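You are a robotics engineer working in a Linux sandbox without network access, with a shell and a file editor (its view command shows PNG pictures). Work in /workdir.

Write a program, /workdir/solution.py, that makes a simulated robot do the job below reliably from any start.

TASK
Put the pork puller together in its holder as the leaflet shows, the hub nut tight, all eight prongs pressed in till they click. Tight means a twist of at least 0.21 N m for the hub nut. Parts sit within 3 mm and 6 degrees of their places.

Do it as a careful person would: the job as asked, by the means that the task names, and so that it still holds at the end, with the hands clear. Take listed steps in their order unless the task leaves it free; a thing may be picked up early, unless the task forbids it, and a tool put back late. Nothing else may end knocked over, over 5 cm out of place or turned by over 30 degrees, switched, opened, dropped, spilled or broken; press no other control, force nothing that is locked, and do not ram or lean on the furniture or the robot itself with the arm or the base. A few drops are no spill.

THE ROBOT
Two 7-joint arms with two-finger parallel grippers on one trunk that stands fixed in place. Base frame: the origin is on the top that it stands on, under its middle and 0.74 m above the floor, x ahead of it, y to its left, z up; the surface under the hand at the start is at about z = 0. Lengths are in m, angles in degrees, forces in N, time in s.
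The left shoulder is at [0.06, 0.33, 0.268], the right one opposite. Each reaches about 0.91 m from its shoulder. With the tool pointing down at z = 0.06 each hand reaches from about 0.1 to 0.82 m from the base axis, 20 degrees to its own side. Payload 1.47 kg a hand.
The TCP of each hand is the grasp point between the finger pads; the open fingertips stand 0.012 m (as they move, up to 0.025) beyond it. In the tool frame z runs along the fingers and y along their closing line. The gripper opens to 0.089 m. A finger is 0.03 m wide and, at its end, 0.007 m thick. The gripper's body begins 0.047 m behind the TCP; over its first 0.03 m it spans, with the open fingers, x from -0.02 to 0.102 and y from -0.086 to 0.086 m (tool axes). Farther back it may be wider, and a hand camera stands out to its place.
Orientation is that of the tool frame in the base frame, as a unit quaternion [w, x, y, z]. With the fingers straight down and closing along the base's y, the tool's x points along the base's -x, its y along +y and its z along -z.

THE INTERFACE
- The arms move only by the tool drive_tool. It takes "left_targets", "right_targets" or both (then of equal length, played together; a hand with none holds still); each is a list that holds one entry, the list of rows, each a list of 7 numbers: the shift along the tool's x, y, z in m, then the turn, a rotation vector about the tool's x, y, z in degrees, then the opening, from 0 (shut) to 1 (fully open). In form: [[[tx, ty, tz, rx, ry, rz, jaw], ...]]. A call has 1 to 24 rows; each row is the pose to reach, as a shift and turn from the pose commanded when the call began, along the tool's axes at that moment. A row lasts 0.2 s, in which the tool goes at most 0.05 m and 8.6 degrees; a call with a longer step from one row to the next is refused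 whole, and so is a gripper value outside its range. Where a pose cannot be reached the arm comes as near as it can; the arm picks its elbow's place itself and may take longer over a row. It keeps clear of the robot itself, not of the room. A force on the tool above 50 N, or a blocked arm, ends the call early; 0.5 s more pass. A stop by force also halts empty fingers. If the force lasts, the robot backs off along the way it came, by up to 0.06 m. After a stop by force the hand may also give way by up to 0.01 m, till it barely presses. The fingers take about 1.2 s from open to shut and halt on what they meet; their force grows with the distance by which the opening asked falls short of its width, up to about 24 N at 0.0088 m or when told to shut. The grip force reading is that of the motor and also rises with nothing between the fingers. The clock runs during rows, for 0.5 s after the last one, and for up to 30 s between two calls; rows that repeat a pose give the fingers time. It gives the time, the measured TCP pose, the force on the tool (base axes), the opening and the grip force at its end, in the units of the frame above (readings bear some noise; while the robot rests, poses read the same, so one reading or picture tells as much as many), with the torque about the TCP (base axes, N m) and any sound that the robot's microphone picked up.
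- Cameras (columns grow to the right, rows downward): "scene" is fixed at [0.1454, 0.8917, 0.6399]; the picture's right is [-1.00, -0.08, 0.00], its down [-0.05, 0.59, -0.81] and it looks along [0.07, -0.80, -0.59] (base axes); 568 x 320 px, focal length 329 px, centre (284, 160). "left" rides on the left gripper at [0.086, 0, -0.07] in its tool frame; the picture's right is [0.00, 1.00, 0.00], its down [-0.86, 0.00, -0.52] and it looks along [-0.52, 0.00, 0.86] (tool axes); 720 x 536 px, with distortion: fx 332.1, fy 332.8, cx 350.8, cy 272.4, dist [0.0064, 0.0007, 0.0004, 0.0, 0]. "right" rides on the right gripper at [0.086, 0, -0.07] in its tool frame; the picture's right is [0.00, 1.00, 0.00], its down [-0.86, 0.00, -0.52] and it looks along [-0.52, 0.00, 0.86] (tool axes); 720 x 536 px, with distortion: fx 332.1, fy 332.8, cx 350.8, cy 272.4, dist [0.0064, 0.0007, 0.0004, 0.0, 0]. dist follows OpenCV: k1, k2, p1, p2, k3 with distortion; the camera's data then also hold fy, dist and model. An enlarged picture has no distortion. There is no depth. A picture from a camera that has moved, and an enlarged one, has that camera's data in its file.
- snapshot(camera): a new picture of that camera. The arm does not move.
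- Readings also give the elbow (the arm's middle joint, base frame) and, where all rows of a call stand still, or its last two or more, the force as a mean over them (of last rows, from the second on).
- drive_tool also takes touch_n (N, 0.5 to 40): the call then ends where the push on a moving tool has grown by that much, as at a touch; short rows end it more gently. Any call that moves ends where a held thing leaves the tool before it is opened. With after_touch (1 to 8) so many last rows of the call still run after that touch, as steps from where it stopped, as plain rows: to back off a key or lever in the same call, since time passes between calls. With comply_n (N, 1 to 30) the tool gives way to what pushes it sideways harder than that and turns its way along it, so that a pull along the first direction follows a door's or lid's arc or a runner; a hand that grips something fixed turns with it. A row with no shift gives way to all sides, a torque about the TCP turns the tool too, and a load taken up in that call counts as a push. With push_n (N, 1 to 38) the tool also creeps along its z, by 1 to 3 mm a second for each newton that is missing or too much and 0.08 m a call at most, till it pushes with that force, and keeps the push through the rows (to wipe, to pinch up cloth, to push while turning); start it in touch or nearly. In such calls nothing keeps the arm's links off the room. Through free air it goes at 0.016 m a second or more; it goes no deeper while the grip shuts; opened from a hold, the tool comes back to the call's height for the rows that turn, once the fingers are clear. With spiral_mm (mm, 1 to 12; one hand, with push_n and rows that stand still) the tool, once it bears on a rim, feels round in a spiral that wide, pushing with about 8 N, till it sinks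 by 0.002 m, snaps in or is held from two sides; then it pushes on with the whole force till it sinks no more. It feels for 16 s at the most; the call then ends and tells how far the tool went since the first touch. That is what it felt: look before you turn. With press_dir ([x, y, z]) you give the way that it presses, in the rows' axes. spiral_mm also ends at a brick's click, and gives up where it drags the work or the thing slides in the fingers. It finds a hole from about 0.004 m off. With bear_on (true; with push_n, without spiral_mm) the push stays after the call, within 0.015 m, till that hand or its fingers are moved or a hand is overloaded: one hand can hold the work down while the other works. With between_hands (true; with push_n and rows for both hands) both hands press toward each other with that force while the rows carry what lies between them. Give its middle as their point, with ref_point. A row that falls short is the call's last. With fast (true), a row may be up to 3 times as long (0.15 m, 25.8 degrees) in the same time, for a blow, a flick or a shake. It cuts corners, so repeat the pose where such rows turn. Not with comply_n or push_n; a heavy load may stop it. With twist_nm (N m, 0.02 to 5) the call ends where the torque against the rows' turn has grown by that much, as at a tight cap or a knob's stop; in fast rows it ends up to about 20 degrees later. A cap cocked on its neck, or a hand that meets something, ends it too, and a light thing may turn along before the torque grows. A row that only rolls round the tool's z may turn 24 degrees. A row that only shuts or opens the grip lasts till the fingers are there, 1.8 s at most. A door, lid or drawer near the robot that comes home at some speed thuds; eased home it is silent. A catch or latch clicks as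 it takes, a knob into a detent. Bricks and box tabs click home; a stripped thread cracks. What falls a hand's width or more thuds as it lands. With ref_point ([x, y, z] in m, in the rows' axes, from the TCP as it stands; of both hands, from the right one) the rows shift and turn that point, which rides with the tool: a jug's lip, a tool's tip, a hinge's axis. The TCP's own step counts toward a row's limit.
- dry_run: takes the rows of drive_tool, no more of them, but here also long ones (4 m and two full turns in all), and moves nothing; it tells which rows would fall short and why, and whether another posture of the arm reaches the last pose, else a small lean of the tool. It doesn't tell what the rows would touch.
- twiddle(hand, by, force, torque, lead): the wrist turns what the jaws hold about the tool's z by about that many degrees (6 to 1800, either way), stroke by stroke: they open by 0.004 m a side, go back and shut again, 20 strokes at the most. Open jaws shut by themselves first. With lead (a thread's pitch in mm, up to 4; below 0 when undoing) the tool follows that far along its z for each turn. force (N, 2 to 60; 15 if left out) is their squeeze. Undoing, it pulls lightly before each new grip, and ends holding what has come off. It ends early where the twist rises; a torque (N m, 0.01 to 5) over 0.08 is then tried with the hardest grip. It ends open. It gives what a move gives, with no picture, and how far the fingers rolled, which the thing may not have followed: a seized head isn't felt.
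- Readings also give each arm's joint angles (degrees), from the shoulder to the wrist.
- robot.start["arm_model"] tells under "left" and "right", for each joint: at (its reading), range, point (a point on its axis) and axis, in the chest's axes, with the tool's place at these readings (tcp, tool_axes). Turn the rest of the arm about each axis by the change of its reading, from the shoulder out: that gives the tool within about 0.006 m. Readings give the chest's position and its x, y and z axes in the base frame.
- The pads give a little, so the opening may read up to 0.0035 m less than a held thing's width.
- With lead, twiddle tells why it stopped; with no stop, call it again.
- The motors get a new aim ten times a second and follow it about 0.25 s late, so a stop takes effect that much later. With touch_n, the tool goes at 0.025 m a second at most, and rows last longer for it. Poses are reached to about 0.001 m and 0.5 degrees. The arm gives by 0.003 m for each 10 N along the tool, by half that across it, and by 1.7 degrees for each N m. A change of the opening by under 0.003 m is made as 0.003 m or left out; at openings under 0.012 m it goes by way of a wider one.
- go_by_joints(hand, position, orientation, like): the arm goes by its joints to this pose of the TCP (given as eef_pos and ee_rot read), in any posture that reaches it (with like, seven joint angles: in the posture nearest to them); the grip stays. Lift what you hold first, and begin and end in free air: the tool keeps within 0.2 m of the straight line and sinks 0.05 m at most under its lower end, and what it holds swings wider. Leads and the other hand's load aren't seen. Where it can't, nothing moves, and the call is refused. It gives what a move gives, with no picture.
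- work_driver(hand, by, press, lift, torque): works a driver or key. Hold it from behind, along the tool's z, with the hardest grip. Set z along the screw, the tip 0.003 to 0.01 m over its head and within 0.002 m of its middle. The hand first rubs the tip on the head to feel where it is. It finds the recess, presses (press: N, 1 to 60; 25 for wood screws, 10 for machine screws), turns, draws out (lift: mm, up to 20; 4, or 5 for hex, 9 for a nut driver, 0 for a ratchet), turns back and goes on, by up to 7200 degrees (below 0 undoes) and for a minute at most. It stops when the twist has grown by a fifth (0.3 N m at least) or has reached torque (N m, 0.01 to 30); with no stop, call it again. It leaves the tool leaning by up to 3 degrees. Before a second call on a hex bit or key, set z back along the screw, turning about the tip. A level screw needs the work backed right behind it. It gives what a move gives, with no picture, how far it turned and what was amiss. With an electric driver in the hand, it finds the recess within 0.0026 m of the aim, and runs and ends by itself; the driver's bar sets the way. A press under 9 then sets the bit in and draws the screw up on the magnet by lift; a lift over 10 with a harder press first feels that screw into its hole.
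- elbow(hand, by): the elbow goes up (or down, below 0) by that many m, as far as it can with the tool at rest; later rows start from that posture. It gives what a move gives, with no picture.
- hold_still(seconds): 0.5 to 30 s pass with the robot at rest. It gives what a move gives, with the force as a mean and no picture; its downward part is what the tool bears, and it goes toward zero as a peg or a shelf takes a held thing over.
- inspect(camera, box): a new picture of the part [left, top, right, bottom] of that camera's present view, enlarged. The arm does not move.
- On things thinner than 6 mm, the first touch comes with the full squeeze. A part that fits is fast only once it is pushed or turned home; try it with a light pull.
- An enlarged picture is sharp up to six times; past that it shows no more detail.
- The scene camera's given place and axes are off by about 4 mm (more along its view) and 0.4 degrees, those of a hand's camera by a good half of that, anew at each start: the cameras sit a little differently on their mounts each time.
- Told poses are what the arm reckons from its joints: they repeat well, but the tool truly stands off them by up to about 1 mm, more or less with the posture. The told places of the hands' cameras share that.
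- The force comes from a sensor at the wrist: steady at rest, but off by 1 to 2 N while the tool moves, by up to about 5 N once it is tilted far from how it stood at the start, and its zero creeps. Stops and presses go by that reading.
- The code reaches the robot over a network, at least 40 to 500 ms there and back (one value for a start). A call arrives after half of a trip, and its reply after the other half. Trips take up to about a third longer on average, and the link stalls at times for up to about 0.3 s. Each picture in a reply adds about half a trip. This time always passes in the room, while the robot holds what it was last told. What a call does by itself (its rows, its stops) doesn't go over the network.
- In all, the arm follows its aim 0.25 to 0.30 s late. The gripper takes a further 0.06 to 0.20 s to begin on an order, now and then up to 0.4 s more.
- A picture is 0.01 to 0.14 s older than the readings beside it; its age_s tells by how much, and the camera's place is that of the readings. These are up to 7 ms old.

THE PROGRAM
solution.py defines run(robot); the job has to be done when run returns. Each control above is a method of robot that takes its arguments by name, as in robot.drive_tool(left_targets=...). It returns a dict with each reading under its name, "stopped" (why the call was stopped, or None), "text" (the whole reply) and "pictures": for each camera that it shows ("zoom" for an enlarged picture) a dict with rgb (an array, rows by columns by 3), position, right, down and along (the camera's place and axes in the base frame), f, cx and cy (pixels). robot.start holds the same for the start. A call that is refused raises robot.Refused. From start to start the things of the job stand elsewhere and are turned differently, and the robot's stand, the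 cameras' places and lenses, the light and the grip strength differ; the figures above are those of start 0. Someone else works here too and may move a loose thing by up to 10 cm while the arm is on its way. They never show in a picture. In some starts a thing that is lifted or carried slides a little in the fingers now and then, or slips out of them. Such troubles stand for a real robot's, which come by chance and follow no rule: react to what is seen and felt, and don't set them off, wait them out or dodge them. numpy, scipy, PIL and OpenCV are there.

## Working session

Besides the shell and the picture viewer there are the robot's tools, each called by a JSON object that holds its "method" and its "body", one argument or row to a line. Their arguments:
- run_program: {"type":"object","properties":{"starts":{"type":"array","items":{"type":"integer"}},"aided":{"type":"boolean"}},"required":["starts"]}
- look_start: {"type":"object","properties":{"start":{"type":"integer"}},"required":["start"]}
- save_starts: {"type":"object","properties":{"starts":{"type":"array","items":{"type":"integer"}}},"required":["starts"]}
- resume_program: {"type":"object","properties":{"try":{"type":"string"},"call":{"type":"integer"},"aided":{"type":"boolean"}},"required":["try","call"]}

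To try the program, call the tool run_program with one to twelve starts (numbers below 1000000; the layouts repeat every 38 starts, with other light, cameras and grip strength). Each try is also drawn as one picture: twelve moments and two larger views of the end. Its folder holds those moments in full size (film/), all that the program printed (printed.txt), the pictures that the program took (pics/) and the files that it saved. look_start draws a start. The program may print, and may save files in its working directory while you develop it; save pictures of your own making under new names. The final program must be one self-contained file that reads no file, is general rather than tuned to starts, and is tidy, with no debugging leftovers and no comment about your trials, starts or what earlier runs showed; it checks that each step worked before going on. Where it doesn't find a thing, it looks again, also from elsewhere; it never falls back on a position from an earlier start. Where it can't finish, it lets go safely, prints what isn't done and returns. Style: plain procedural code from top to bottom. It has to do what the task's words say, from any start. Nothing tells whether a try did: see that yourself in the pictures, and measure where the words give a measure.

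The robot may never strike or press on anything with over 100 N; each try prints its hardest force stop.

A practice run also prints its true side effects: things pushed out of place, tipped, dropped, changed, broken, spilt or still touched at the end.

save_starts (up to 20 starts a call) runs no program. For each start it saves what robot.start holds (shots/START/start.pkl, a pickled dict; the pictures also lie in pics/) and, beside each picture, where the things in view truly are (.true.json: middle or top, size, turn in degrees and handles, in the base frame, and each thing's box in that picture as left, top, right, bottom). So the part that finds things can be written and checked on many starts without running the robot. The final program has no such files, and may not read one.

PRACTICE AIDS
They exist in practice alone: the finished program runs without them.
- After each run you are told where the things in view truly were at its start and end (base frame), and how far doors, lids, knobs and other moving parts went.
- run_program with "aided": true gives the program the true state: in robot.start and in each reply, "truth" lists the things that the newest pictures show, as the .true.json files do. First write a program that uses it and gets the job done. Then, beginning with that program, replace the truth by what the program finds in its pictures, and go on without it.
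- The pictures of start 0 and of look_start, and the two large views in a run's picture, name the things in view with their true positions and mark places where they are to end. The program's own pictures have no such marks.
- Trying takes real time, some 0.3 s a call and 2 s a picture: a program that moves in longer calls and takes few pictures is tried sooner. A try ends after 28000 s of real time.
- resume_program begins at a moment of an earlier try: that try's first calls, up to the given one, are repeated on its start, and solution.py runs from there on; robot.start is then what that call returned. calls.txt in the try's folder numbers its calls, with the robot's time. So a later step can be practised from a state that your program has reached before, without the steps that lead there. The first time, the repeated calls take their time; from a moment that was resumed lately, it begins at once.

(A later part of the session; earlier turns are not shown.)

```bash
cd /workdir && sed -n 421,820p src/f_task.py
```

```text
def hemmed_in(name):
    """Tells whether it would be hard to get at the part once those before it are on the holder."""
    real = dict(job.poses)
    try:
        for earlier in STEPS[:STEPS.index(name)]:
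            job.poses[earlier] = seat_of(earlier)
        plan = choose_grip(name, seat_of(name))
        return plan is None or plan[0] > 17
    finally:
        job.poses = real


def make_room(name):
    """Moves the part aside if the growing stack would hem it in."""
    if not job.held and name not in job.poses:
        find_stray(name)
    if job.held or hemmed_in(name):
        move_aside(name)


# ---------------------------------------------------------------- putting a part in

def pad_frame(tool, part):
    """A frame in the middle of where the pads bear on the part, with z along the part and y across the fingers."""
    axis = to_local(tool, np.linspace(*ends_of(job.held, part), 80))
    outside = distance([block((-16, 16), (-9, 9), (-5, 25))], axis)
    across, along = tool[1][:, 1], part[1][:, 2]
    return to_base(tool, axis[outside <= outside.min()].mean(0)), np.c_[np.cross(across, along), across, along]


def spot_held(hand, view, slides):
    """Measures how the held part now sits in the fingers. It may have slid down by about so many mm, or swung."""
    name, tool = job.held, measured(hand)
    part, twist = chain(tool, job.grip), 3 * (name == 'disc')
    pads, lay = pad_frame(tool, part), tilt_of(job.origin) > 30
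    pose, merit = fit([view], SHAPES[name], part, [1.2, 0.8, 1.2, 0.5, 1, twist], [2, 1.5, 2, 0, 2, twist], pads, bodies())
    tries = [(raised(part, -slide * MM), [0.4, 0.8, 3, 0.5, 2, twist], [0, 1.5, 8, 0, 8, twist]) for slide in slides]
    if lay or merit < FAR_MERIT:
        tries += [(shifted(part, np.array([0, 0, 0, 0, swing, 0]), pads), [1.5, 0.8, 3, 0.5, 3, twist], [0, 1.5, 5, 0, 3, twist])
                  for swing in range(-48, 49, 6)]
    others = [fit([view], SHAPES[name], start, spread, search, (pads[0], pad_frame(tool, start)[1]), bodies())
              for start, spread, search in tries]
    if max(map(merit_of, others)) > max(merit + 0.08, 0.4):
        pose, merit = max(others, key=merit_of)
    log_slide(part, pose, pads, merit)  #D
    if merit > FAR_MERIT:
        job.grip = chain(inverse(tool), pose)


def spot_square(hand, view):
    """Measures how the square end of the held shaft is turned."""
    part = chain(measured(hand), job.grip)
    seen, merit = fit_roll([view], 'shaft', part, bodies())
    if merit > fit([view], SHAPES['shaft'], part, [0.5, 0.5, 0, 0, 0, 0], None, part, bodies())[1] + 0.02:
        roll = yaw_of(chain(inverse(part), seen))
        job.grip, job.origin = spun(job.grip, roll), spun(job.origin, roll)
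        log(f'   roll {roll:.1f}')  #D


def held_view(hand, points=()):
    name, part = job.held, chain(measured(hand), job.grip)
    return close_view(hand, [*ends_of(name, part), *points], max(radius_of(name) + 2 * MM, 0.025))


def spot_seat(hand, view, name):
    """Measures the holder, the shaft's tip or the disc anew, whichever is to take the part."""
    base = 'holder' if name == 'shaft' else 'disc' if name in PRONGS else 'shaft'
    others = bodies([base]) + [(SHAPES[name], chain(measured(hand), job.grip))]
    frame = (seat_of(name)[0] + UP * GRIPS[name].entry, np.eye(3))
    spread = [1.5, 1.5, 0.7, 0, 0, 0.2] if base == 'holder' else [1.5, 1.5, 0.7, 0.3, 0.3, 1.5 * (base == 'disc')]
    pose, merit = fit([view], SHAPES[base], job.poses[base], spread, [3, 3, 0, 0, 0, 0], frame, others)
    if base != 'disc':
        if merit > NEAR_MERIT:
            job.poses[base] = pose
        return
    if merit < NEAR_MERIT:
        pose, merit = max((fit([view], SHAPES[base], spun(job.poses[base], yaw), [2, 2, 0.7, 0, 0, 5], [3, 3, 0, 0, 0, 6],
                               others=others) for yaw in range(-40, 41, 10)), key=merit_of)
    if merit < NEAR_MERIT:
        raise Setback(f'the socket for the {name} cannot be made out')
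    set_disc(pose)


def push(hand, force, shifts=np.zeros((5, 3)), **options):
    """Pushes straight down with the force while the tool goes through the shifts."""
    axes = job.aim[hand][1]
    rows = [[*np.round(shift @ axes, 6).tolist(), 0, 0, 0, job.jaw[hand]] for shift in shifts]
    note_reply(job.robot.drive_tool(**{hand + '_targets': [rows]}, push_n=force, press_dir=(-UP @ axes).tolist(), **options))
    log(f'   push {force} {show(measured(hand))} F{job.reading[hand + "_ft_force"]} {job.heard}')  #D
    job.aim[hand] = measured(hand)
    check_hold(hand)


def feel_for_hole(hand):
    """Feels round under a light push; tells whether the held part is then in a hole."""
    push(hand, 6, spiral_mm=3)
    return clicked() or 'two sides' in (job.reading['stopped'] or '')


def clicked():
    return any('snap' in sound or 'click' in sound for sound in job.heard)


def press_home(hand, forces):
    """Presses on a prong, harder and harder and rocking it a little, till it clicks; then eases off.

    Under load the arm bends away from its base, so it is led toward the base by as much.
    """
    inward = (BASES[hand] - job.aim[hand][0]) * [1, 1, 0]
    lead = 0.17 * MM * np.outer([0.25, 0.5, 0.75, 1, 1], inward / length(inward))
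    loops = [(*around(1.2 * MM * (1 + k // 8), 45 * k), 0) for k in range(16)] + [(0, 0, 0)] * 2
    last = 0
    for force in forces:
        if not clicked():
            push(hand, force, lead * (force - last))
            last = force
        if not clicked():
            push(hand, force, np.array(loops))
    push(hand, 1, -lead * last)


def set_upright(name, hand):
    """Leads a clicked prong back to its place over the holder, since the shaft tilts and turns in its play."""
    holder, disc = job.poses['holder'], job.poses['disc']
    askew = wrap(yaw_of(disc) - yaw_of(holder), 90)
    set_disc(standing(*holder[0][:2], disc[0][2], yaw_of(disc) - askew * (abs(askew) < 5)))
    shift = (seat_of(name)[0] - chain(measured(hand), job.grip)[0]) * [1, 1, 0]
    log(f'   upright {shift / MM}')  #D
    if length(shift) < 5 * MM:
        drive(hand, [(job.aim[hand][0] + shift, job.aim[hand][1])])


def put(name, hand):
    """Carries the held part to its place, sets it in, and lets go.

    The guard slides the last bit by itself, as the hand would meet the shaft's tip.
    """
    rule, short = GRIPS[name], 24 * MM if name == 'guard' else 0
    unsure = name == 'shaft' and name in job.lost

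    def tool_at(height):
        return chain(chain(seat_of(name), standing(0, 0, height, spin)), inverse(job.grip))

    def is_in():
        depth = rule.entry - to_local(seat_of(name), chain(measured(hand), job.grip)[0])[2]
        log(f'   depth {depth / MM:.1f} of {rule.entry / MM:.1f}')  #D
        return depth > max(rule.entry - short - 6 * MM, 5 * MM)

    view = held_view(hand, [chain(measured(hand), job.grip)[0] - 0.03 * UP])
    spot_held(hand, view, (6, 20, 34))
    if unsure:
        spot_square(hand, view)
    spin = choose_place(hand, {k: spun(seat_of(name), k) for k in range(0, 360, 90 if name in KEYED else 15)}, {})
    if spin is None:
        lay_aside(hand)
        raise mishap(f'the {name} cannot be put in as it is held')
    travel(hand, tool_at(rule.entry + 0.03))
    for twist in (0, 6, -12):
        mouth = seat_of(name)[0] + UP * rule.entry
        view = held_view(hand, [mouth])
        spot_held(hand, view, (6, 20))
        if name not in ('guard', 'disc'):
            spot_seat(hand, view, name)
        spin += twist * unsure
        log_truth('above', hand, name)  #D
        trim(hand, tool_at(rule.entry + 4 * MM), mouth)
        drive(hand, [tool_at(short or -2 * MM)], touch_n=4)
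        if not is_in():
            feel_for_hole(hand)
        if is_in() and name in PRONGS:
            press_home(hand, [15])
        if is_in() and (name not in PRONGS or clicked() or feel_for_hole(hand)):
            break
        drive(hand, [tool_at(rule.entry + 0.03)])
    else:
        if tilt_of(job.origin) > 30:
            lay_aside(hand)
        raise mishap(f'the {name} does not go in')
    if job.reading[hand + '_ft_force'][2] > 4:
        push(hand, 1)
    if name in PRONGS and clicked():
        set_upright(name, hand)
    job.held, job.poses[name] = None, seat_of(name)
    set_fingers(hand, rule.release)
    top = job.poses[name][0][2] + max(height_of(name), rule.entry)
    drive(hand, [raised(job.aim[hand], top + 0.012 - lowest_finger(job.aim[hand], rule.release))])


def measure_seated(name, hand, heights=(0,)):
    """Measures a placed part, trying it so many mm higher; returns its pose, or None if it isn't there."""
    pose = job.poses[name]
    ends = to_base(pose, [0 * UP, (height_of(name) + max(heights) * MM) * UP])
    view = close_view(hand, ends, max(radius_of(name) + 2 * MM, 0.03))
    spin = 3 * (name == 'disc')
    seen, merit = max((fit([view], SHAPES[name], raised(pose, height * MM), [0.5, 0.5, 3, 0.5, 0.5, spin],
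                           [0, 0, 8, 0, 0, spin], others=bodies([name])) for height in heights), key=merit_of)
    log_truth('placed', hand, name)  #D
    return seen if merit > NEAR_MERIT else None


def check_seat(name, hand):
    """Makes sure that the part is down on its seat; if it hangs above that, it is to be taken again."""
    seen = measure_seated(name, hand, (0, 14, 28))
    if seen is None:
        lose(name)
    if seen[0][2] > SEATS[name] + 3 * MM:
        job.poses[name] = seen
        raise Setback(f'the {name} has not gone down to its seat')
    if name == 'disc':
        job.poses[name] = standing(*job.poses[name][0], yaw_of(seen))


def fell_into_place(name):
    """Tells whether a part that was lost has come to rest in its seat, and notes it there if so."""
    pose, seat = job.poses[name], seat_of(name)
    off, askew = pose[0] - seat[0], name == 'disc' and abs(wrap(yaw_of(pose) - yaw_of(seat), 90)) > 3
    if length(off[:2]) > 4 * MM or off[2] > 5 * MM or tilt_of(pose) > 10 or askew:
        return False
    job.poses[name] = standing(*seat[0], yaw_of(pose)) if name == 'disc' else seat
    return True


# ---------------------------------------------------------------- making it fast

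def onto_nut(hand):
    """Brings the open fingers round the nut, upright and with the wrist in the middle of its range."""
    def tool_at(height):
        return arm_pose(hand, [*arm_terms(hand, raised(chain(job.poses['nut'], tool_on('nut', 0, GRIPS['nut'].lows[0])), height))[:5], 0])

    set_fingers(hand, GRIPS['nut'].release)
    travel(hand, tool_at(0.025))
    seen = measure_seated('nut', hand)
    if seen is None:
        lose('nut')
    job.poses['nut'] = standing(*seen[0])
    trim(hand, tool_at(0.025), seen[0] + 0.025 * UP)
    if not drive(hand, [tool_at(0)], touch_n=4):
        raise Setback('the fingers did not get down to the nut')


def off_nut(hand):
    job.aim[hand] = measured(hand)
    set_fingers(hand, GRIPS['nut'].release)
    drive(hand, [raised(job.aim[hand], 0.03)])


def stands_twist(hand):
    """Turns the nut on with the hardest grip, and tells whether it stands a good deal more than is asked."""
    set_fingers(hand, 0)
    rows = [[0, 0, 0, 0, 0, 1.5 * k, 0] for k in range(1, 25)]
    note_reply(job.robot.drive_tool(**{hand + '_targets': [rows]}, twist_nm=0.26))
    return 'torque grew' in (job.reading['stopped'] or '')


def tighten(hand):
    """Runs the nut down and tightens it. Where it binds before it is down, it is backed off and started again."""
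    stopped = False
    for _ in range(9):
        onto_nut(hand)
        down = job.poses['nut'][0][2] < NUT_DOWN + 2 * MM
        if stopped and down and stands_twist(hand):
            off_nut(hand)
            return
        if stopped and not down:
            note_reply(job.robot.twiddle(hand=hand, by=-200, force=24, lead=-1.25))
            stopped = False
        else:
            note_reply(job.robot.twiddle(hand=hand, by=1800, force=15, torque=0.3, lead=1.25))
            stopped = bool(job.reading['stopped'])
        log('   twiddle ' + job.reading['text'].split('fingers rolled')[-1].replace('\n', ' ') + show(measured(hand)))  #D
        off_nut(hand)
    raise Setback('the nut does not get tight')


def press_tip(name, hand):
    """Presses a prong that stands in its socket home with the shut fingertips."""
    top = to_base(job.poses[name], UP * height_of(name))
    goal = top + 0.025 * UP, arm_pose(hand, arm_terms(hand, measured(hand)) * [1, 1, 1, 0, 0, 1])[1]
    travel(hand, raised(goal, 0.015))
    set_fingers(hand, 0)
    trim(hand, raised(goal, 0.008), top + 0.008 * UP)
    if drive(hand, [raised(goal, -0.004)], touch_n=3):
        lose(name)
    press_home(hand, [18, 26, 34])
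    drive(hand, [raised(job.aim[hand], 0.02)])
    if not clicked():
        raise Setback(f'the {name} did not click')


# ---------------------------------------------------------------- the job

def pick_up(name):
    """Takes the part so that it can be put in; if it rests badly for that, moves it aside first."""
    for _ in range(2):
        plan = choose_grip(name, seat_of(name))
        if plan is None and name in ('sleeve', 'nut') and tilt_of(job.poses[name]) > 70:
            job.poses[name] = flipped(name, job.poses[name])
            plan = choose_grip(name, seat_of(name))
        if plan:
            take(name, *plan[1:])
            return
        move_aside(name)
    raise Setback(f'no way to put in the {name}')


def fit_part(name):
    """Does what is left to do for the part."""
    if name not in job.placed and not job.held:
        if name not in job.poses and name in job.racked:
            find_things(['rack'])
        if name not in job.poses:
            find_stray(name)
        if not fell_into_place(name):
            job.heard = []
            pick_up(name)
    if job.held:
        put(name, job.hand)
        if name not in PRONGS:
            check_seat(name, job.hand)
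    job.placed.append(name)
    if name == 'nut':
        tighten(job.hand)
    if name in PRONGS and not clicked():
        press_tip(name, job.hand)


def get_ready():
    for hand in BASES:
        drive(hand, [raised(job.aim[hand], 0.38 - job.aim[hand][0][2])])
    for hand in BASES:
        reset_arm(hand)
    find_things(FURNITURE + LOOSE_PARTS)
    for hand in ('right', 'left'):
        if hand not in job.calibrated:
            calibrate(hand)


def back_off():
    """Lets go of anything but the part that is being carried, and lifts the hand."""
    hand = job.hand
    if not job.held and job.jaw[hand] == 0:
        set_fingers(hand, opening_of(hand) + 0.012)
    job.aim[hand] = measured(hand)
    drive(hand, [raised(job.aim[hand], np.clip(0.37 - job.aim[hand][0][2], 0, 0.06))])


def persist(tries, action, *arguments):
    """Does the action, afresh after each setback; tells whether it came through."""
    for attempt in range(tries):
        try:
            if attempt:
                back_off()
            action(*arguments)
            return True
        except (Setback, job.robot.Refused) as trouble:
            print(f'Setback: {trouble}')
            log(f'SETBACK {trouble}')  #D
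    return False


def leave():
    """Puts back what may still be held, and takes both hands clear."""
    if job.held:
        put_back(job.hand)
    back_off()
    for hand in sorted(BASES, key=lambda hand: hand != job.hand):
        park(hand)


def begin(robot):
    job.robot, job.reading, job.heard, job.mishaps = robot, robot.start, [], []
    job.poses, job.racked, job.calibrated, job.placed = {}, list(RACK_PLACES), [], []
    job.held, job.hand, job.way, job.lost = None, 'left', (), {}
    job.offset = {hand: np.zeros(3) for hand in BASES}
    job.mount_error = {hand: standing(0, 0) for hand in BASES}
    job.jaw = {hand: 1 for hand in BASES}
    job.aim = {hand: measured(hand) for hand in BASES}
    job.camera = {}
    for hand in BASES:
        picture = robot.start['pictures'][hand]
        job.camera[hand] = (chain(inverse(measured(hand)), told_camera(picture)), picture['f'],
                            (picture['cx'], picture['cy']), np.array(picture['rgb'].shape[1::-1]))


def run(robot):
    begin(robot)
    undone = list(STEPS)
    undone = [name for name in undone if name not in job.placed]  #D
    if persist(3, get_ready):
        for name in ('sleeve', 'disc', 'nut'):
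            persist(4, make_room, name)
        while undone and persist(10, fit_part, undone[0]):
            undone.pop(0)
    if not persist(3, leave):
        print('Not done: taking the hands clear')
    print('Not done: ' + ', '.join(undone) if undone else 'The pork puller is together: nut tight, eight prongs clicked in.')
```

```bash
cd /workdir && cat src/d_find.py; cat dev/hooks.py
```

```text
# ---------------------------------------------------------------- finding things by colour

def blank_out(mask, view, shape, pose):
    for solid in shape:
        points = to_base(pose, skin([solid], 0.02))
        points = points[to_local(view.pose, points)[:, 2] > 0.25 * length(points - view.pose[0])]
        if len(points):
            cv2.fillConvexPoly(mask, cv2.convexHull(np.int32(project(view, points))), 0)


def colour_masks(view):
    """Masks of the table's green, the parts' colours, and of all that the robot leaves in sight."""
    logs = np.log(cv2.GaussianBlur(view.rgb.astype(np.float32), (0, 0), 1.0) + 4)
    red, blue = logs[..., 0] - logs[..., 1], logs[..., 2] - logs[..., 1]
    seen = np.ones(red.shape, np.uint8)
    seen[-20:] = 0
    for shape, pose in view.screens + TRUNK:
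        blank_out(seen, view, shape, pose)
    greenish = (red + blue < -0.2) & (red < 0.03) & (blue > -0.55)
    table = (np.median(red[greenish]), np.median(blue[greenish])) if greenish.mean() > 0.05 else (-0.15, -0.23)
    red, blue = red - table[0], blue - table[1]
    masks = {'seen': cv2.erode(seen, np.ones((11, 11))) > 0,
             'green': (red + blue < 0.2) & (abs(red - blue) < 0.2),
             'red': (red > 0.4) & (blue > -0.1),
             'yellow': (red > 0.18) & (blue < -0.28)}
    masks['grey'] = ~(masks['green'] | masks['red'] | masks['yellow'])
    return {colour: (mask & masks['seen']).astype(np.float32) for colour, mask in masks.items()}


CELL = 4 * MM
MAP = np.stack(np.meshgrid(np.arange(-0.2, 0.85, CELL), np.arange(-1, 1, CELL), [8 * MM], indexing='ij'), -1)[:, :, 0]


def table_map(views, height=0.0):
    """The views' colour masks laid on the table; green seen from anywhere beats what hides it from elsewhere."""
    layers = dict.fromkeys(views[0].masks, 0)
    for view in views:
        pixels = project(view, MAP + UP * height)
        for colour, mask in view.masks.items():
            layers[colour] = np.maximum(layers[colour], sample(mask, pixels) * in_picture(view, pixels))
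    return {colour: layer if colour in ('green', 'seen') else layer * (1 - layers['green'])
            for colour, layer in layers.items()}


def footprint_guesses(layers, colour, reach_of, yaws):
    """The best few places and yaws for a patch of a colour with green around it.

    reach_of(x, y) tells how many mm a point of the thing's frame lies outside the patch (nan: no matter).
    """
    ticks = np.arange(-62, 63) * CELL
    offsets = np.stack(np.meshgrid(ticks, ticks, [0], indexing='ij'), -1)[:, :, 0]
    best, best_yaw = np.full(MAP.shape[:2], -1.0), np.zeros(MAP.shape[:2])
    for yaw in yaws:
        local = offsets @ turn(UP * yaw) / MM
        reach = reach_of(local[..., 0], local[..., 1])
        patch, rim = (reach < -2) & (reach > -40), (reach > 4) & (reach < 24)
        score = (cv2.filter2D(layers[colour] - layers['green'], -1, patch / patch.sum())
                 + cv2.filter2D(layers['green'] - layers[colour], -1, rim / rim.sum()))
        best_yaw[score > best] = yaw
        best = np.maximum(best, score)
    guesses = []
    least = max(0.6, 0.75 * best.max())
    while len(guesses) < 3 and best.max() > least:
        cell = np.unravel_index(best.argmax(), best.shape)
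        guesses.append((*MAP[cell][:2], best_yaw[cell]))
        best[length(MAP - MAP[cell]) < 0.06] = -1
    return guesses


def on_plane(view, pixel, height):
    way = view.pose[1] @ np.r_[(pixel - view.centre) / view.focal, 1]
    return view.pose[0] + way * (height - view.pose[0][2]) / min(way[2], -0.05)


def yellow_spots(view, height):
    """The middles of small yellow patches with table around them."""
    count, labels, _, middles = cv2.connectedComponentsWithStats(view.masks['yellow'].astype(np.uint8))
    spots = []
    for label in range(1, count):
        patch, spot = (labels == label).astype(np.uint8), on_plane(view, middles[label], height)
        area = patch.sum() * (length(spot - view.pose[0]) / view.focal[0] / MM) ** 2
        rim = cv2.dilate(patch, np.ones((15, 15))) > cv2.dilate(patch, np.ones((7, 7)))
        if 200 < area < 3500 and view.masks['green'][rim].mean() > 0.3:
            spots.append(spot)
    return spots


def rough_poses(name, views):
    """Poses that the colours suggest for a thing, each with the range (mm, degrees) to search around it."""
    if name in ('sleeve', 'nut'):
        height = SHAPES[name][0]['outer'][-1, 1] * 0.6
        return [(standing(*spot[:2]), 8, 0) for view in views for spot in yellow_spots(view, height)]
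    layers = table_map(views)
    if name in ('guard', 'disc'):
        colour, radius, yaws = ('red', 78, [0]) if name == 'guard' else ('grey', 68, [0, 30, 60])
        guesses = footprint_guesses(layers, colour, lambda x, y: np.hypot(x, y) - radius, [0])
        return [(standing(x, y, 0, yaw), 12, 15 * (name == 'disc')) for x, y, _ in guesses for yaw in yaws]
    if name == 'leaflet':
        guesses = footprint_guesses(layers, 'grey', lambda x, y: np.where(y < 40, np.maximum(abs(x) - 210, -y), np.nan),
                                    range(-135, -44, 3))
        return [(chain(standing(x, y, 0, yaw), (0 * UP, LEAFLET_LEAN)), 30, 4) for x, y, yaw in guesses]
    half = SHAPES[name][0]['high'] / MM
    guesses = footprint_guesses(layers, 'grey', lambda x, y: np.maximum(abs(x) - half[0], abs(y) - half[1]),
                                range(0, 180, 5))
    return [(standing(x, y, 0, yaw + flip), 12, 6) for x, y, yaw in guesses for flip in (0, 180)]


def candidates(name, shape, views, others=()):
    """Poses of a thing that fit the views, with their merit, the best first."""
    found = []
    for pose, shift, spin in rough_poses(name, views):
        ranges = [shift, shift, 0, 0, 0, spin]
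        counts = np.array([len(visible_edges(view, shape, pose, others)[0]) for view in views])
        fits = [fit([views[k]], shape, pose, ranges, ranges, others=others) for k in np.argsort(-counts)[:2]]
        weights = np.sort(counts)[::-1][:2] + 1
        merits = np.array([merit for _, merit in fits])
        found.append((fits[np.argmax(merits * weights)][0], merits @ weights / weights.sum()))
    return sorted(found, key=merit_of, reverse=True)


# ---------------------------------------------------------------- finding a part that may lie any way

COLOURS = {'guard': 'red', 'disc': 'grey', 'sleeve': 'yellow', 'nut': 'yellow'}
KEYED = ('shaft', 'disc')


def ground_heights(others):
    """How high things reach over each cell of the map: all of them, and only those lower than the fitted guard."""
    heights, levels = np.zeros((2, *MAP.shape[:2])), np.arange(0.5, 220, 1.5) * MM
    for shape, pose in others:
        near = length((MAP - pose[0])[..., :2]) < 0.15
        columns = (MAP[near] * [1, 1, 0])[:, None] + levels[:, None] * UP
        for layer in heights[:1 + (pose[0][2] < 0.07)]:
            layer[near] = np.maximum(layer[near], (inside(shape, to_local(pose, columns), 0) * levels).max(1))
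    return heights


def open_cells(place, radius, leaflet):
    """The cells around the place, but for those under the leaflet and the robot."""
    beside = to_local(standing(*leaflet[0], yaw_of(leaflet)), MAP)
    free = (length((MAP - place)[..., :2]) < radius) & (MAP[..., 0] > -0.05) & (MAP[..., 0] < 0.7)
    free &= (beside[..., 1] < 0) | (abs(beside[..., 0]) > 0.22)
    for base in (*BASES.values(), 0):
        free &= length(MAP - base) > 0.07
    return np.argwhere(free)


def tilt_step(name):
    """The step between tilts that moves the part's ends by about two cells."""
    return 90 / np.ceil(max(height_of(name) / 2, radius_of(name)) * np.pi / 4 / CELL)


def attitudes(name):
    step, steepest = tilt_step(name), 45 if name in ('guard', 'disc') else 91 if name in COLOURS else 130
    return [turn(UP * azimuth) @ turn([0, -tilt, 0]) for tilt in np.arange(0, steepest, step)
            for azimuth in np.linspace(0, 360, int(360 * np.sin(np.radians(tilt)) / step) + 1, endpoint=False)]


def resting_places(points, cells, grounds):
    """Lets a part, given by points about its middle, down on the grounds at each cell; returns its middles."""
    points, strides = points[np.argsort(points[:, 2])], [MAP.shape[1], 1]
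    underside = points[np.unique(np.round(points[:, :2] / (2 * CELL)), axis=0, return_index=True)[1]]
    steps = np.round(underside[:, :2] / CELL).astype(int) @ strides
    upper, lower = ((ground.ravel()[(cells @ strides)[:, None] + steps] - underside[:, 2]).max(1) for ground in grounds)
    places = MAP[tuple(cells.T)][:, :2]
    return np.vstack([np.c_[places, upper], np.c_[places, lower][lower < upper]])


def strange_edges(view, known):
    """For eight directions, how clear an edge passes near each pixel, but for the edges of known things."""
    free = view.masks['seen'].copy()
    for name, pose in known.items():
        points, normals = visible_edges(view, SHAPES[name], pose)
        pixels, along = project(view, points), normals[:, ::-1] * [7, -7]
        cv2.polylines(free, np.int32(np.stack([pixels - along, pixels + along], 1)), False, 0, 7)
        if name in ('leaflet', 'shaft', *PRONGS):
            blank_out(free, view, SHAPES[name], pose)
    angles, near = np.arange(8) * np.pi / 4, cv2.getStructuringElement(cv2.MORPH_ELLIPSE, (9, 9))
    return np.array([cv2.dilate(np.float32(free * (view.field @ [-np.cos(a), -np.sin(a)])), near) for a in angles])


def half_outline(name):
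    """Edge points of the part's round body, about its middle, on one side of it."""
    body = [solid for solid in SHAPES[name][:2] if 'outer' in solid and not solid['at'].any()]
    if name == 'shaft':
        body.append(turned([(7, 1.5), (7, 44.5)]))
    edges = shape_edges(body, np.array([9.0, 0, 0]), 3 * MM) - np.r_[0, 0, height_of(name) / 2, 0, 0, 0]
    edges = edges[(edges[:, 1] > 0) & ((abs(edges[:, 5]) > 0.5) | (edges[:, 0] > 3.5 * MM) | (name in COLOURS))]
    return edges[np.linspace(0, len(edges) - 1, 30).astype(int)]


def outline_support(view, strange, colour, edges, middles, axis):
    """How well the view bears out both sides of a round part about each of the middles."""
    across, met = unit(np.cross(axis, view.pose[0] - middles)), []
    for side in (-1, 1):
        frames = np.stack([np.cross(across, axis), side * across, axis + 0 * across], 1)
        points = middles[:, None] + edges[:, :3] @ frames
        pixels = project(view, points)
        ways = project(view, points + edges[:, 3:] * MM @ frames) - pixels
        x, y = np.moveaxis(np.clip(pixels + 0.5, 0, np.array(view.rgb.shape[1::-1]) - 1).astype(int), -1, 0)
        bins = np.round(np.arctan2(ways[..., 1], ways[..., 0]) * 8 / np.pi).astype(int) % 8
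        met.append(strange[bins, y, x] * in_picture(view, pixels))
        if colour:
            met[-1] += 0.4 * sample(view.masks[colour], project(view, middles[:, None] + 0.7 * edges[:, :3] @ frames))
    return (np.min(met, axis=0) + np.mean(met, axis=0)).mean(1) / 2


def best_two(merits):
    return np.sort(merits, axis=0)[-2:].mean(0)


def likely_poses(name, views, known, cells):
    """The few poses over the cells, standing, lying or leaning, in which the part best explains the views."""
    grounds = ground_heights([(SHAPES[other], pose) for other, pose in known.items()])
    half, edges = UP * height_of(name) / 2, half_outline(name)
    points, stranges = skin(SHAPES[name], 6 * MM) - half, [strange_edges(view, known) for view in views]
    found, poses = [], []
    for axes in attitudes(name):
        middles = resting_places(points @ axes.T, cells, grounds)
        for stride, count in ((7, 150), (1, 10)):
            scores = best_two([outline_support(view, strange, COLOURS.get(name), edges[stride // 2::stride], middles, axes[:, 2])
                               for view, strange in zip(views, stranges)])
            best = np.argsort(-scores)[:count]
            middles, scores = middles[best], scores[best]
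        found += [(score, (middle - axes @ half, axes)) for score, middle in zip(scores, middles)]
    for score, pose in sorted(found, key=lambda entry: -entry[0]):
        if len(poses) < 8 and all(length(ends_of(name, pose) - ends_of(name, other)).max() > 0.015 for other in poses):
            poses.append(pose)
            log(f'   lead {score:.2f} {show(pose)} axis {pose[1][:, 2]}')  #D
    return poses


def fit_roll(views, name, pose, others):
    """Finds how the shaft or the disc is turned about its own axis."""
    rolled = [chain(pose, standing(0, 0, 0, roll)) for roll in range(-45, 45, 10)]
    return max((fit(views, SHAPES[name], start, [0.5, 0.5, 0, 0, 0, 5], [0, 0, 0, 0, 0, 5], start, others)
                for start in rolled), key=merit_of)


def laid_flat(name, pose):
    """The pose standing or lying on the bare table that is closest to the given one."""
    tilt = 0 if tilt_of(pose) < 45 else 94.2 if name == 'shaft' else 90
    axes = turn(unit(np.cross(UP, pose[1][:, 2])) * (tilt - tilt_of(pose))) @ pose[1]
    lowest = (skin(SHAPES[name], 4 * MM) @ axes[2]).min() if tilt else 0
    return np.r_[(ends_of(name, pose).mean(0) - axes[:, 2] * height_of(name) / 2)[:2], -lowest], axes


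def evidence(view, name, pose, others):
    """How well the view bears out the part: by its colour, and by edges that do not run on past its ends."""
    here, before, behind = (fit([view], SHAPES[name], chain(pose, standing(0, 0, shift * height_of(name))),
                                [1, 1, 1, 0.5, 0.5, 0], others=others)[1] for shift in (0, -1.2, 1.2))
    if name in COLOURS:
        pixels = project(view, to_base(pose, skin(SHAPES[name], 4 * MM)))
        return here * min(3 * sample(view.masks[COLOURS[name]], pixels[None]).mean(), 1)
    return here - max(min(before, behind) - 0.1, 0)


def fit_stray(name, guess, views, others):
    """Fits a part that may lie any way. Its merit is that in the two views that show it best."""
    shape, ranges = SHAPES[name], [5, 5, 8, 0.7 * tilt_step(name), 0.7 * tilt_step(name), 0]
    pose, merit = fit(views, shape, guess, ranges, ranges, (ends_of(name, guess).mean(0), guess[1]), others)
    flat = laid_flat(name, pose)
    points = to_base(flat, skin(shape, 4 * MM))
    if (length(ends_of(name, flat) - ends_of(name, pose)).max() < 10 * MM and abs(tilt_of(flat) - tilt_of(pose)) < 14
            and not any(inside(other, to_local(place, points), -2 * MM).any() for other, place in others)):
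        ranges = [6, 6, 0, 0, 0, 4 * (tilt_of(flat) > 45)]
        flat, flat_merit = fit(views, shape, flat, ranges, ranges, (ends_of(name, flat).mean(0), np.eye(3)), others)
        pose = flat if flat_merit > 0.75 * merit else pose
    if name in KEYED:
        pose, _ = fit_roll(views, name, pose, others)
    merits = [evidence(view, name, pose, others) for view in views]
    log(f'   stray {show(pose)} mid {ends_of(name, pose).mean(0) / MM} axis {pose[1][:, 2]} q {np.array(merits)}')  #D
    return pose, best_two(merits)


# ==== development only
import pickle, time, os
np.set_printoptions(precision=2, suppress=True, linewidth=170)
DBG = SimpleNamespace(n=0, f=open('log.txt', 'w'), truth=[], pics=0, calls=0, dumps=0, resume=None, drop=[], last=None, seed=0, searches=0, span=(0.05, 1), skip=False)
TNAME = dict(shaft='drive shaft', guard='splash guard', sleeve='spacer sleeve', disc='prong disc', nut='hub nut')
def log(s):
    DBG.f.write(f"[{job.reading['time_s']:.0f}] {s}\n"); DBG.f.flush()
def show(p): return f"({p[0][0]*1e3:.1f} {p[0][1]*1e3:.1f} {p[0][2]*1e3:.1f} y{yaw_of(p):.1f} t{tilt_of(p):.1f})"
def log_reply(r):
    for l in r['text'].split('\n'):
        if l.startswith(('heard', 'stopped')) and 'as much as was asked' not in l: log('   ! ' + l[:200])
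def log_drive(hand, aim, error, twist, n, options):
    r = job.reading
    log(f"      . {hand[0]} n{n} {show(measured(hand))} err {error*1e3} {twist} F{np.array(r[hand+'_ft_force'])} o{opening_of(hand)*1e3:.1f} J{np.array(r[hand+'_joint angles']).astype(int)} {'STOP' if r['stopped'] else ''}")
def log_slide(old, new, frame, merit):
    d = (to_base(new, to_local(old, frame[0])) - frame[0]) @ frame[1]
    log(f"   slide {d*1e3} {turn_of(new[1] @ old[1].T) @ frame[1]} q{merit:.2f}")
def log_truth(tag, hand, name):
    mine = chain(measured(hand), job.grip) if job.held else job.poses[name]
    c = to_base(mine, UP * height_of(name) / 2)
    T = [t for t in DBG.truth if t['name'] == TNAME.get(name, name[:-2])]
    if T:
        t = min(T, key=lambda t: length(c - t['centre']))
        log(f"   truth {tag} {name}: mine-true {(c - t['centre'])*1e3} yaw {yaw_of(mine):.1f}/{t['yaw']} tilt {tilt_of(mine):.1f}/{t['tilt']}")
_make_view, _fit, _run = make_view, fit, run
def make_view(hand, picture):
    v = _make_view(hand, picture); DBG.pics += 1; v.index = DBG.pics
    cv2.imwrite(f'view{v.index:03d}.png', v.rgb[..., ::-1])
    pickle.dump({k: getattr(v, k) for k in ('pose', 'focal', 'bulge', 'centre', 'screens')}, open(f'view{v.index:03d}.pkl', 'wb'))
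    return v
def fit(views, shape, pose, spread, search=None, frame=None, others=()):
    p, q = _fit(views, shape, pose, spread, search, frame, others)
    if not hasattr(views[0], 'masks'):
        name = next((k for k, s in SHAPES.items() if s is shape), 'rack+'); DBG.n += 1
        log(f"   fit#{DBG.n} v{views[0].index} {name} {show(p)} moved {(p[0]-pose[0])*1e3} q{q:.2f}")
        pickle.dump(dict(view=views[0].index, name=name, args=(shape, pose, spread, search, frame, others), result=(p, q)), open(f'fit{DBG.n:03d}.pkl', 'wb'))
    return p, q
class Spy:
    def __init__(s, r): s.r = r; s.start = r.start; s.Refused = r.Refused
    def __getattr__(s, k):
        def call(**kw):
            DBG.calls += 1
            out = getattr(s.r, k)(**kw)
            if k in ('inspect', 'snapshot') and out.get('truth'):
                t = out['truth']; DBG.truth = t['things'] if isinstance(t, dict) else t
            return out
        return call
def dump(tag):
    DBG.dumps += 1
    state = {k: v for k, v in vars(job).items() if k not in ('robot', 'reading')}
    state['reading'] = {k: v for k, v in job.reading.items() if k not in ('pictures', 'truth')}
    pickle.dump((DBG.calls, state), open(f'state{DBG.dumps:02d}.pkl', 'wb'))
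    log(f'=== {tag} state{DBG.dumps:02d} call {DBG.calls}')
_fit_part, _begin = fit_part, begin
class Enough(Exception): pass
def fit_part(name):
    if DBG.last and STEPS.index(name) > STEPS.index(DBG.last): raise Enough
    dump(name); _fit_part(name)
def log_search(name, views, place):
    DBG.searches += 1
    pickle.dump(dict(name=name, views=[v.index for v in views], place=place, poses=job.poses, last=job.lost[name][0], seat=seat_of(name), truth=DBG.truth), open(f'search{DBG.searches:02d}.pkl', 'wb'))
    log(f'search{DBG.searches:02d} {name} round {place/MM} views {[v.index for v in views]} truth ' + str([(np.array(t['centre'])/MM, t['tilt'], t['yaw']) for t in DBG.truth if t['name'] == TNAME.get(name, name[:-2])
        and all(length(ends_of(o, p).mean(0) - t['centre']) > 0.009 for o, p in job.poses.items() if o in PRONGS)]))
_travel = travel
def travel(hand, goal):
    if job.held in DBG.drop:
        DBG.drop.remove(job.held)
        rng = np.random.default_rng(DBG.seed + STEPS.index(job.held) * 10007 + int(abs(job.robot.start['left_eef_pos'][0]) * 1e4))
        path = in_rows(job.aim[hand], clear_route(hand, goal))
        k = int(rng.uniform(*DBG.span) * len(path))
        if k > 18: drive(hand, path[:k - 18]); path, k = path[k - 18:], 18
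        rows = rows_for(hand, in_rows(job.aim[hand], path)[:k + 3])
        for row in rows[hand + '_targets'][0][k:]: row[6] = (job.width + 0.012) / FULL_OPENING
        note_reply(job.robot.drive_tool(**rows)); job.aim[hand] = measured(hand)
        log(f'DROP {job.held} at row {k} of {len(path)} {show(measured(hand))}')
        drive_rows = rows_for(hand, [job.aim[hand]]); note_reply(job.robot.drive_tool(**drive_rows))
        check_hold(hand)
    _travel(hand, goal)
def begin(robot):
    if DBG.resume is None: return _begin(robot)
    import base64
    DBG.calls, state = pickle.loads(base64.b64decode(DBG.resume))
    job.way, job.lost = (), {}
    vars(job).update(state); job.robot = robot
    job.mishaps = [m for m in job.mishaps if len(m) == 3]
_get_ready = get_ready
def get_ready():
    if DBG.resume is None: _get_ready()
_make_room = make_room
def make_room(name):
    if DBG.resume is None: _make_room(name)
_persist, _note_loss = persist, note_loss
def note_loss(name, pose, place):
    _note_loss(name, pose, place)
    if DBG.skip: del job.lost[name][1][3:]
def persist(tries, action, *arguments):
    if not (DBG.skip and action is fit_part and arguments[0] in PRONGS): return _persist(tries, action, *arguments)
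    ok = _persist(5, action, *arguments)
    log(f'OUTCOME {arguments[0]} {"ok" if ok else "GAVE UP"}')
    if not ok and job.held: _persist(2, lay_aside, job.hand)
    return True
def run(robot):
    t = time.time()
    try: _run(Spy(robot))
    except Enough: leave()
    finally: log(f'end real {time.time()-t:.0f}s cpu {time.process_time():.0f}s')
```

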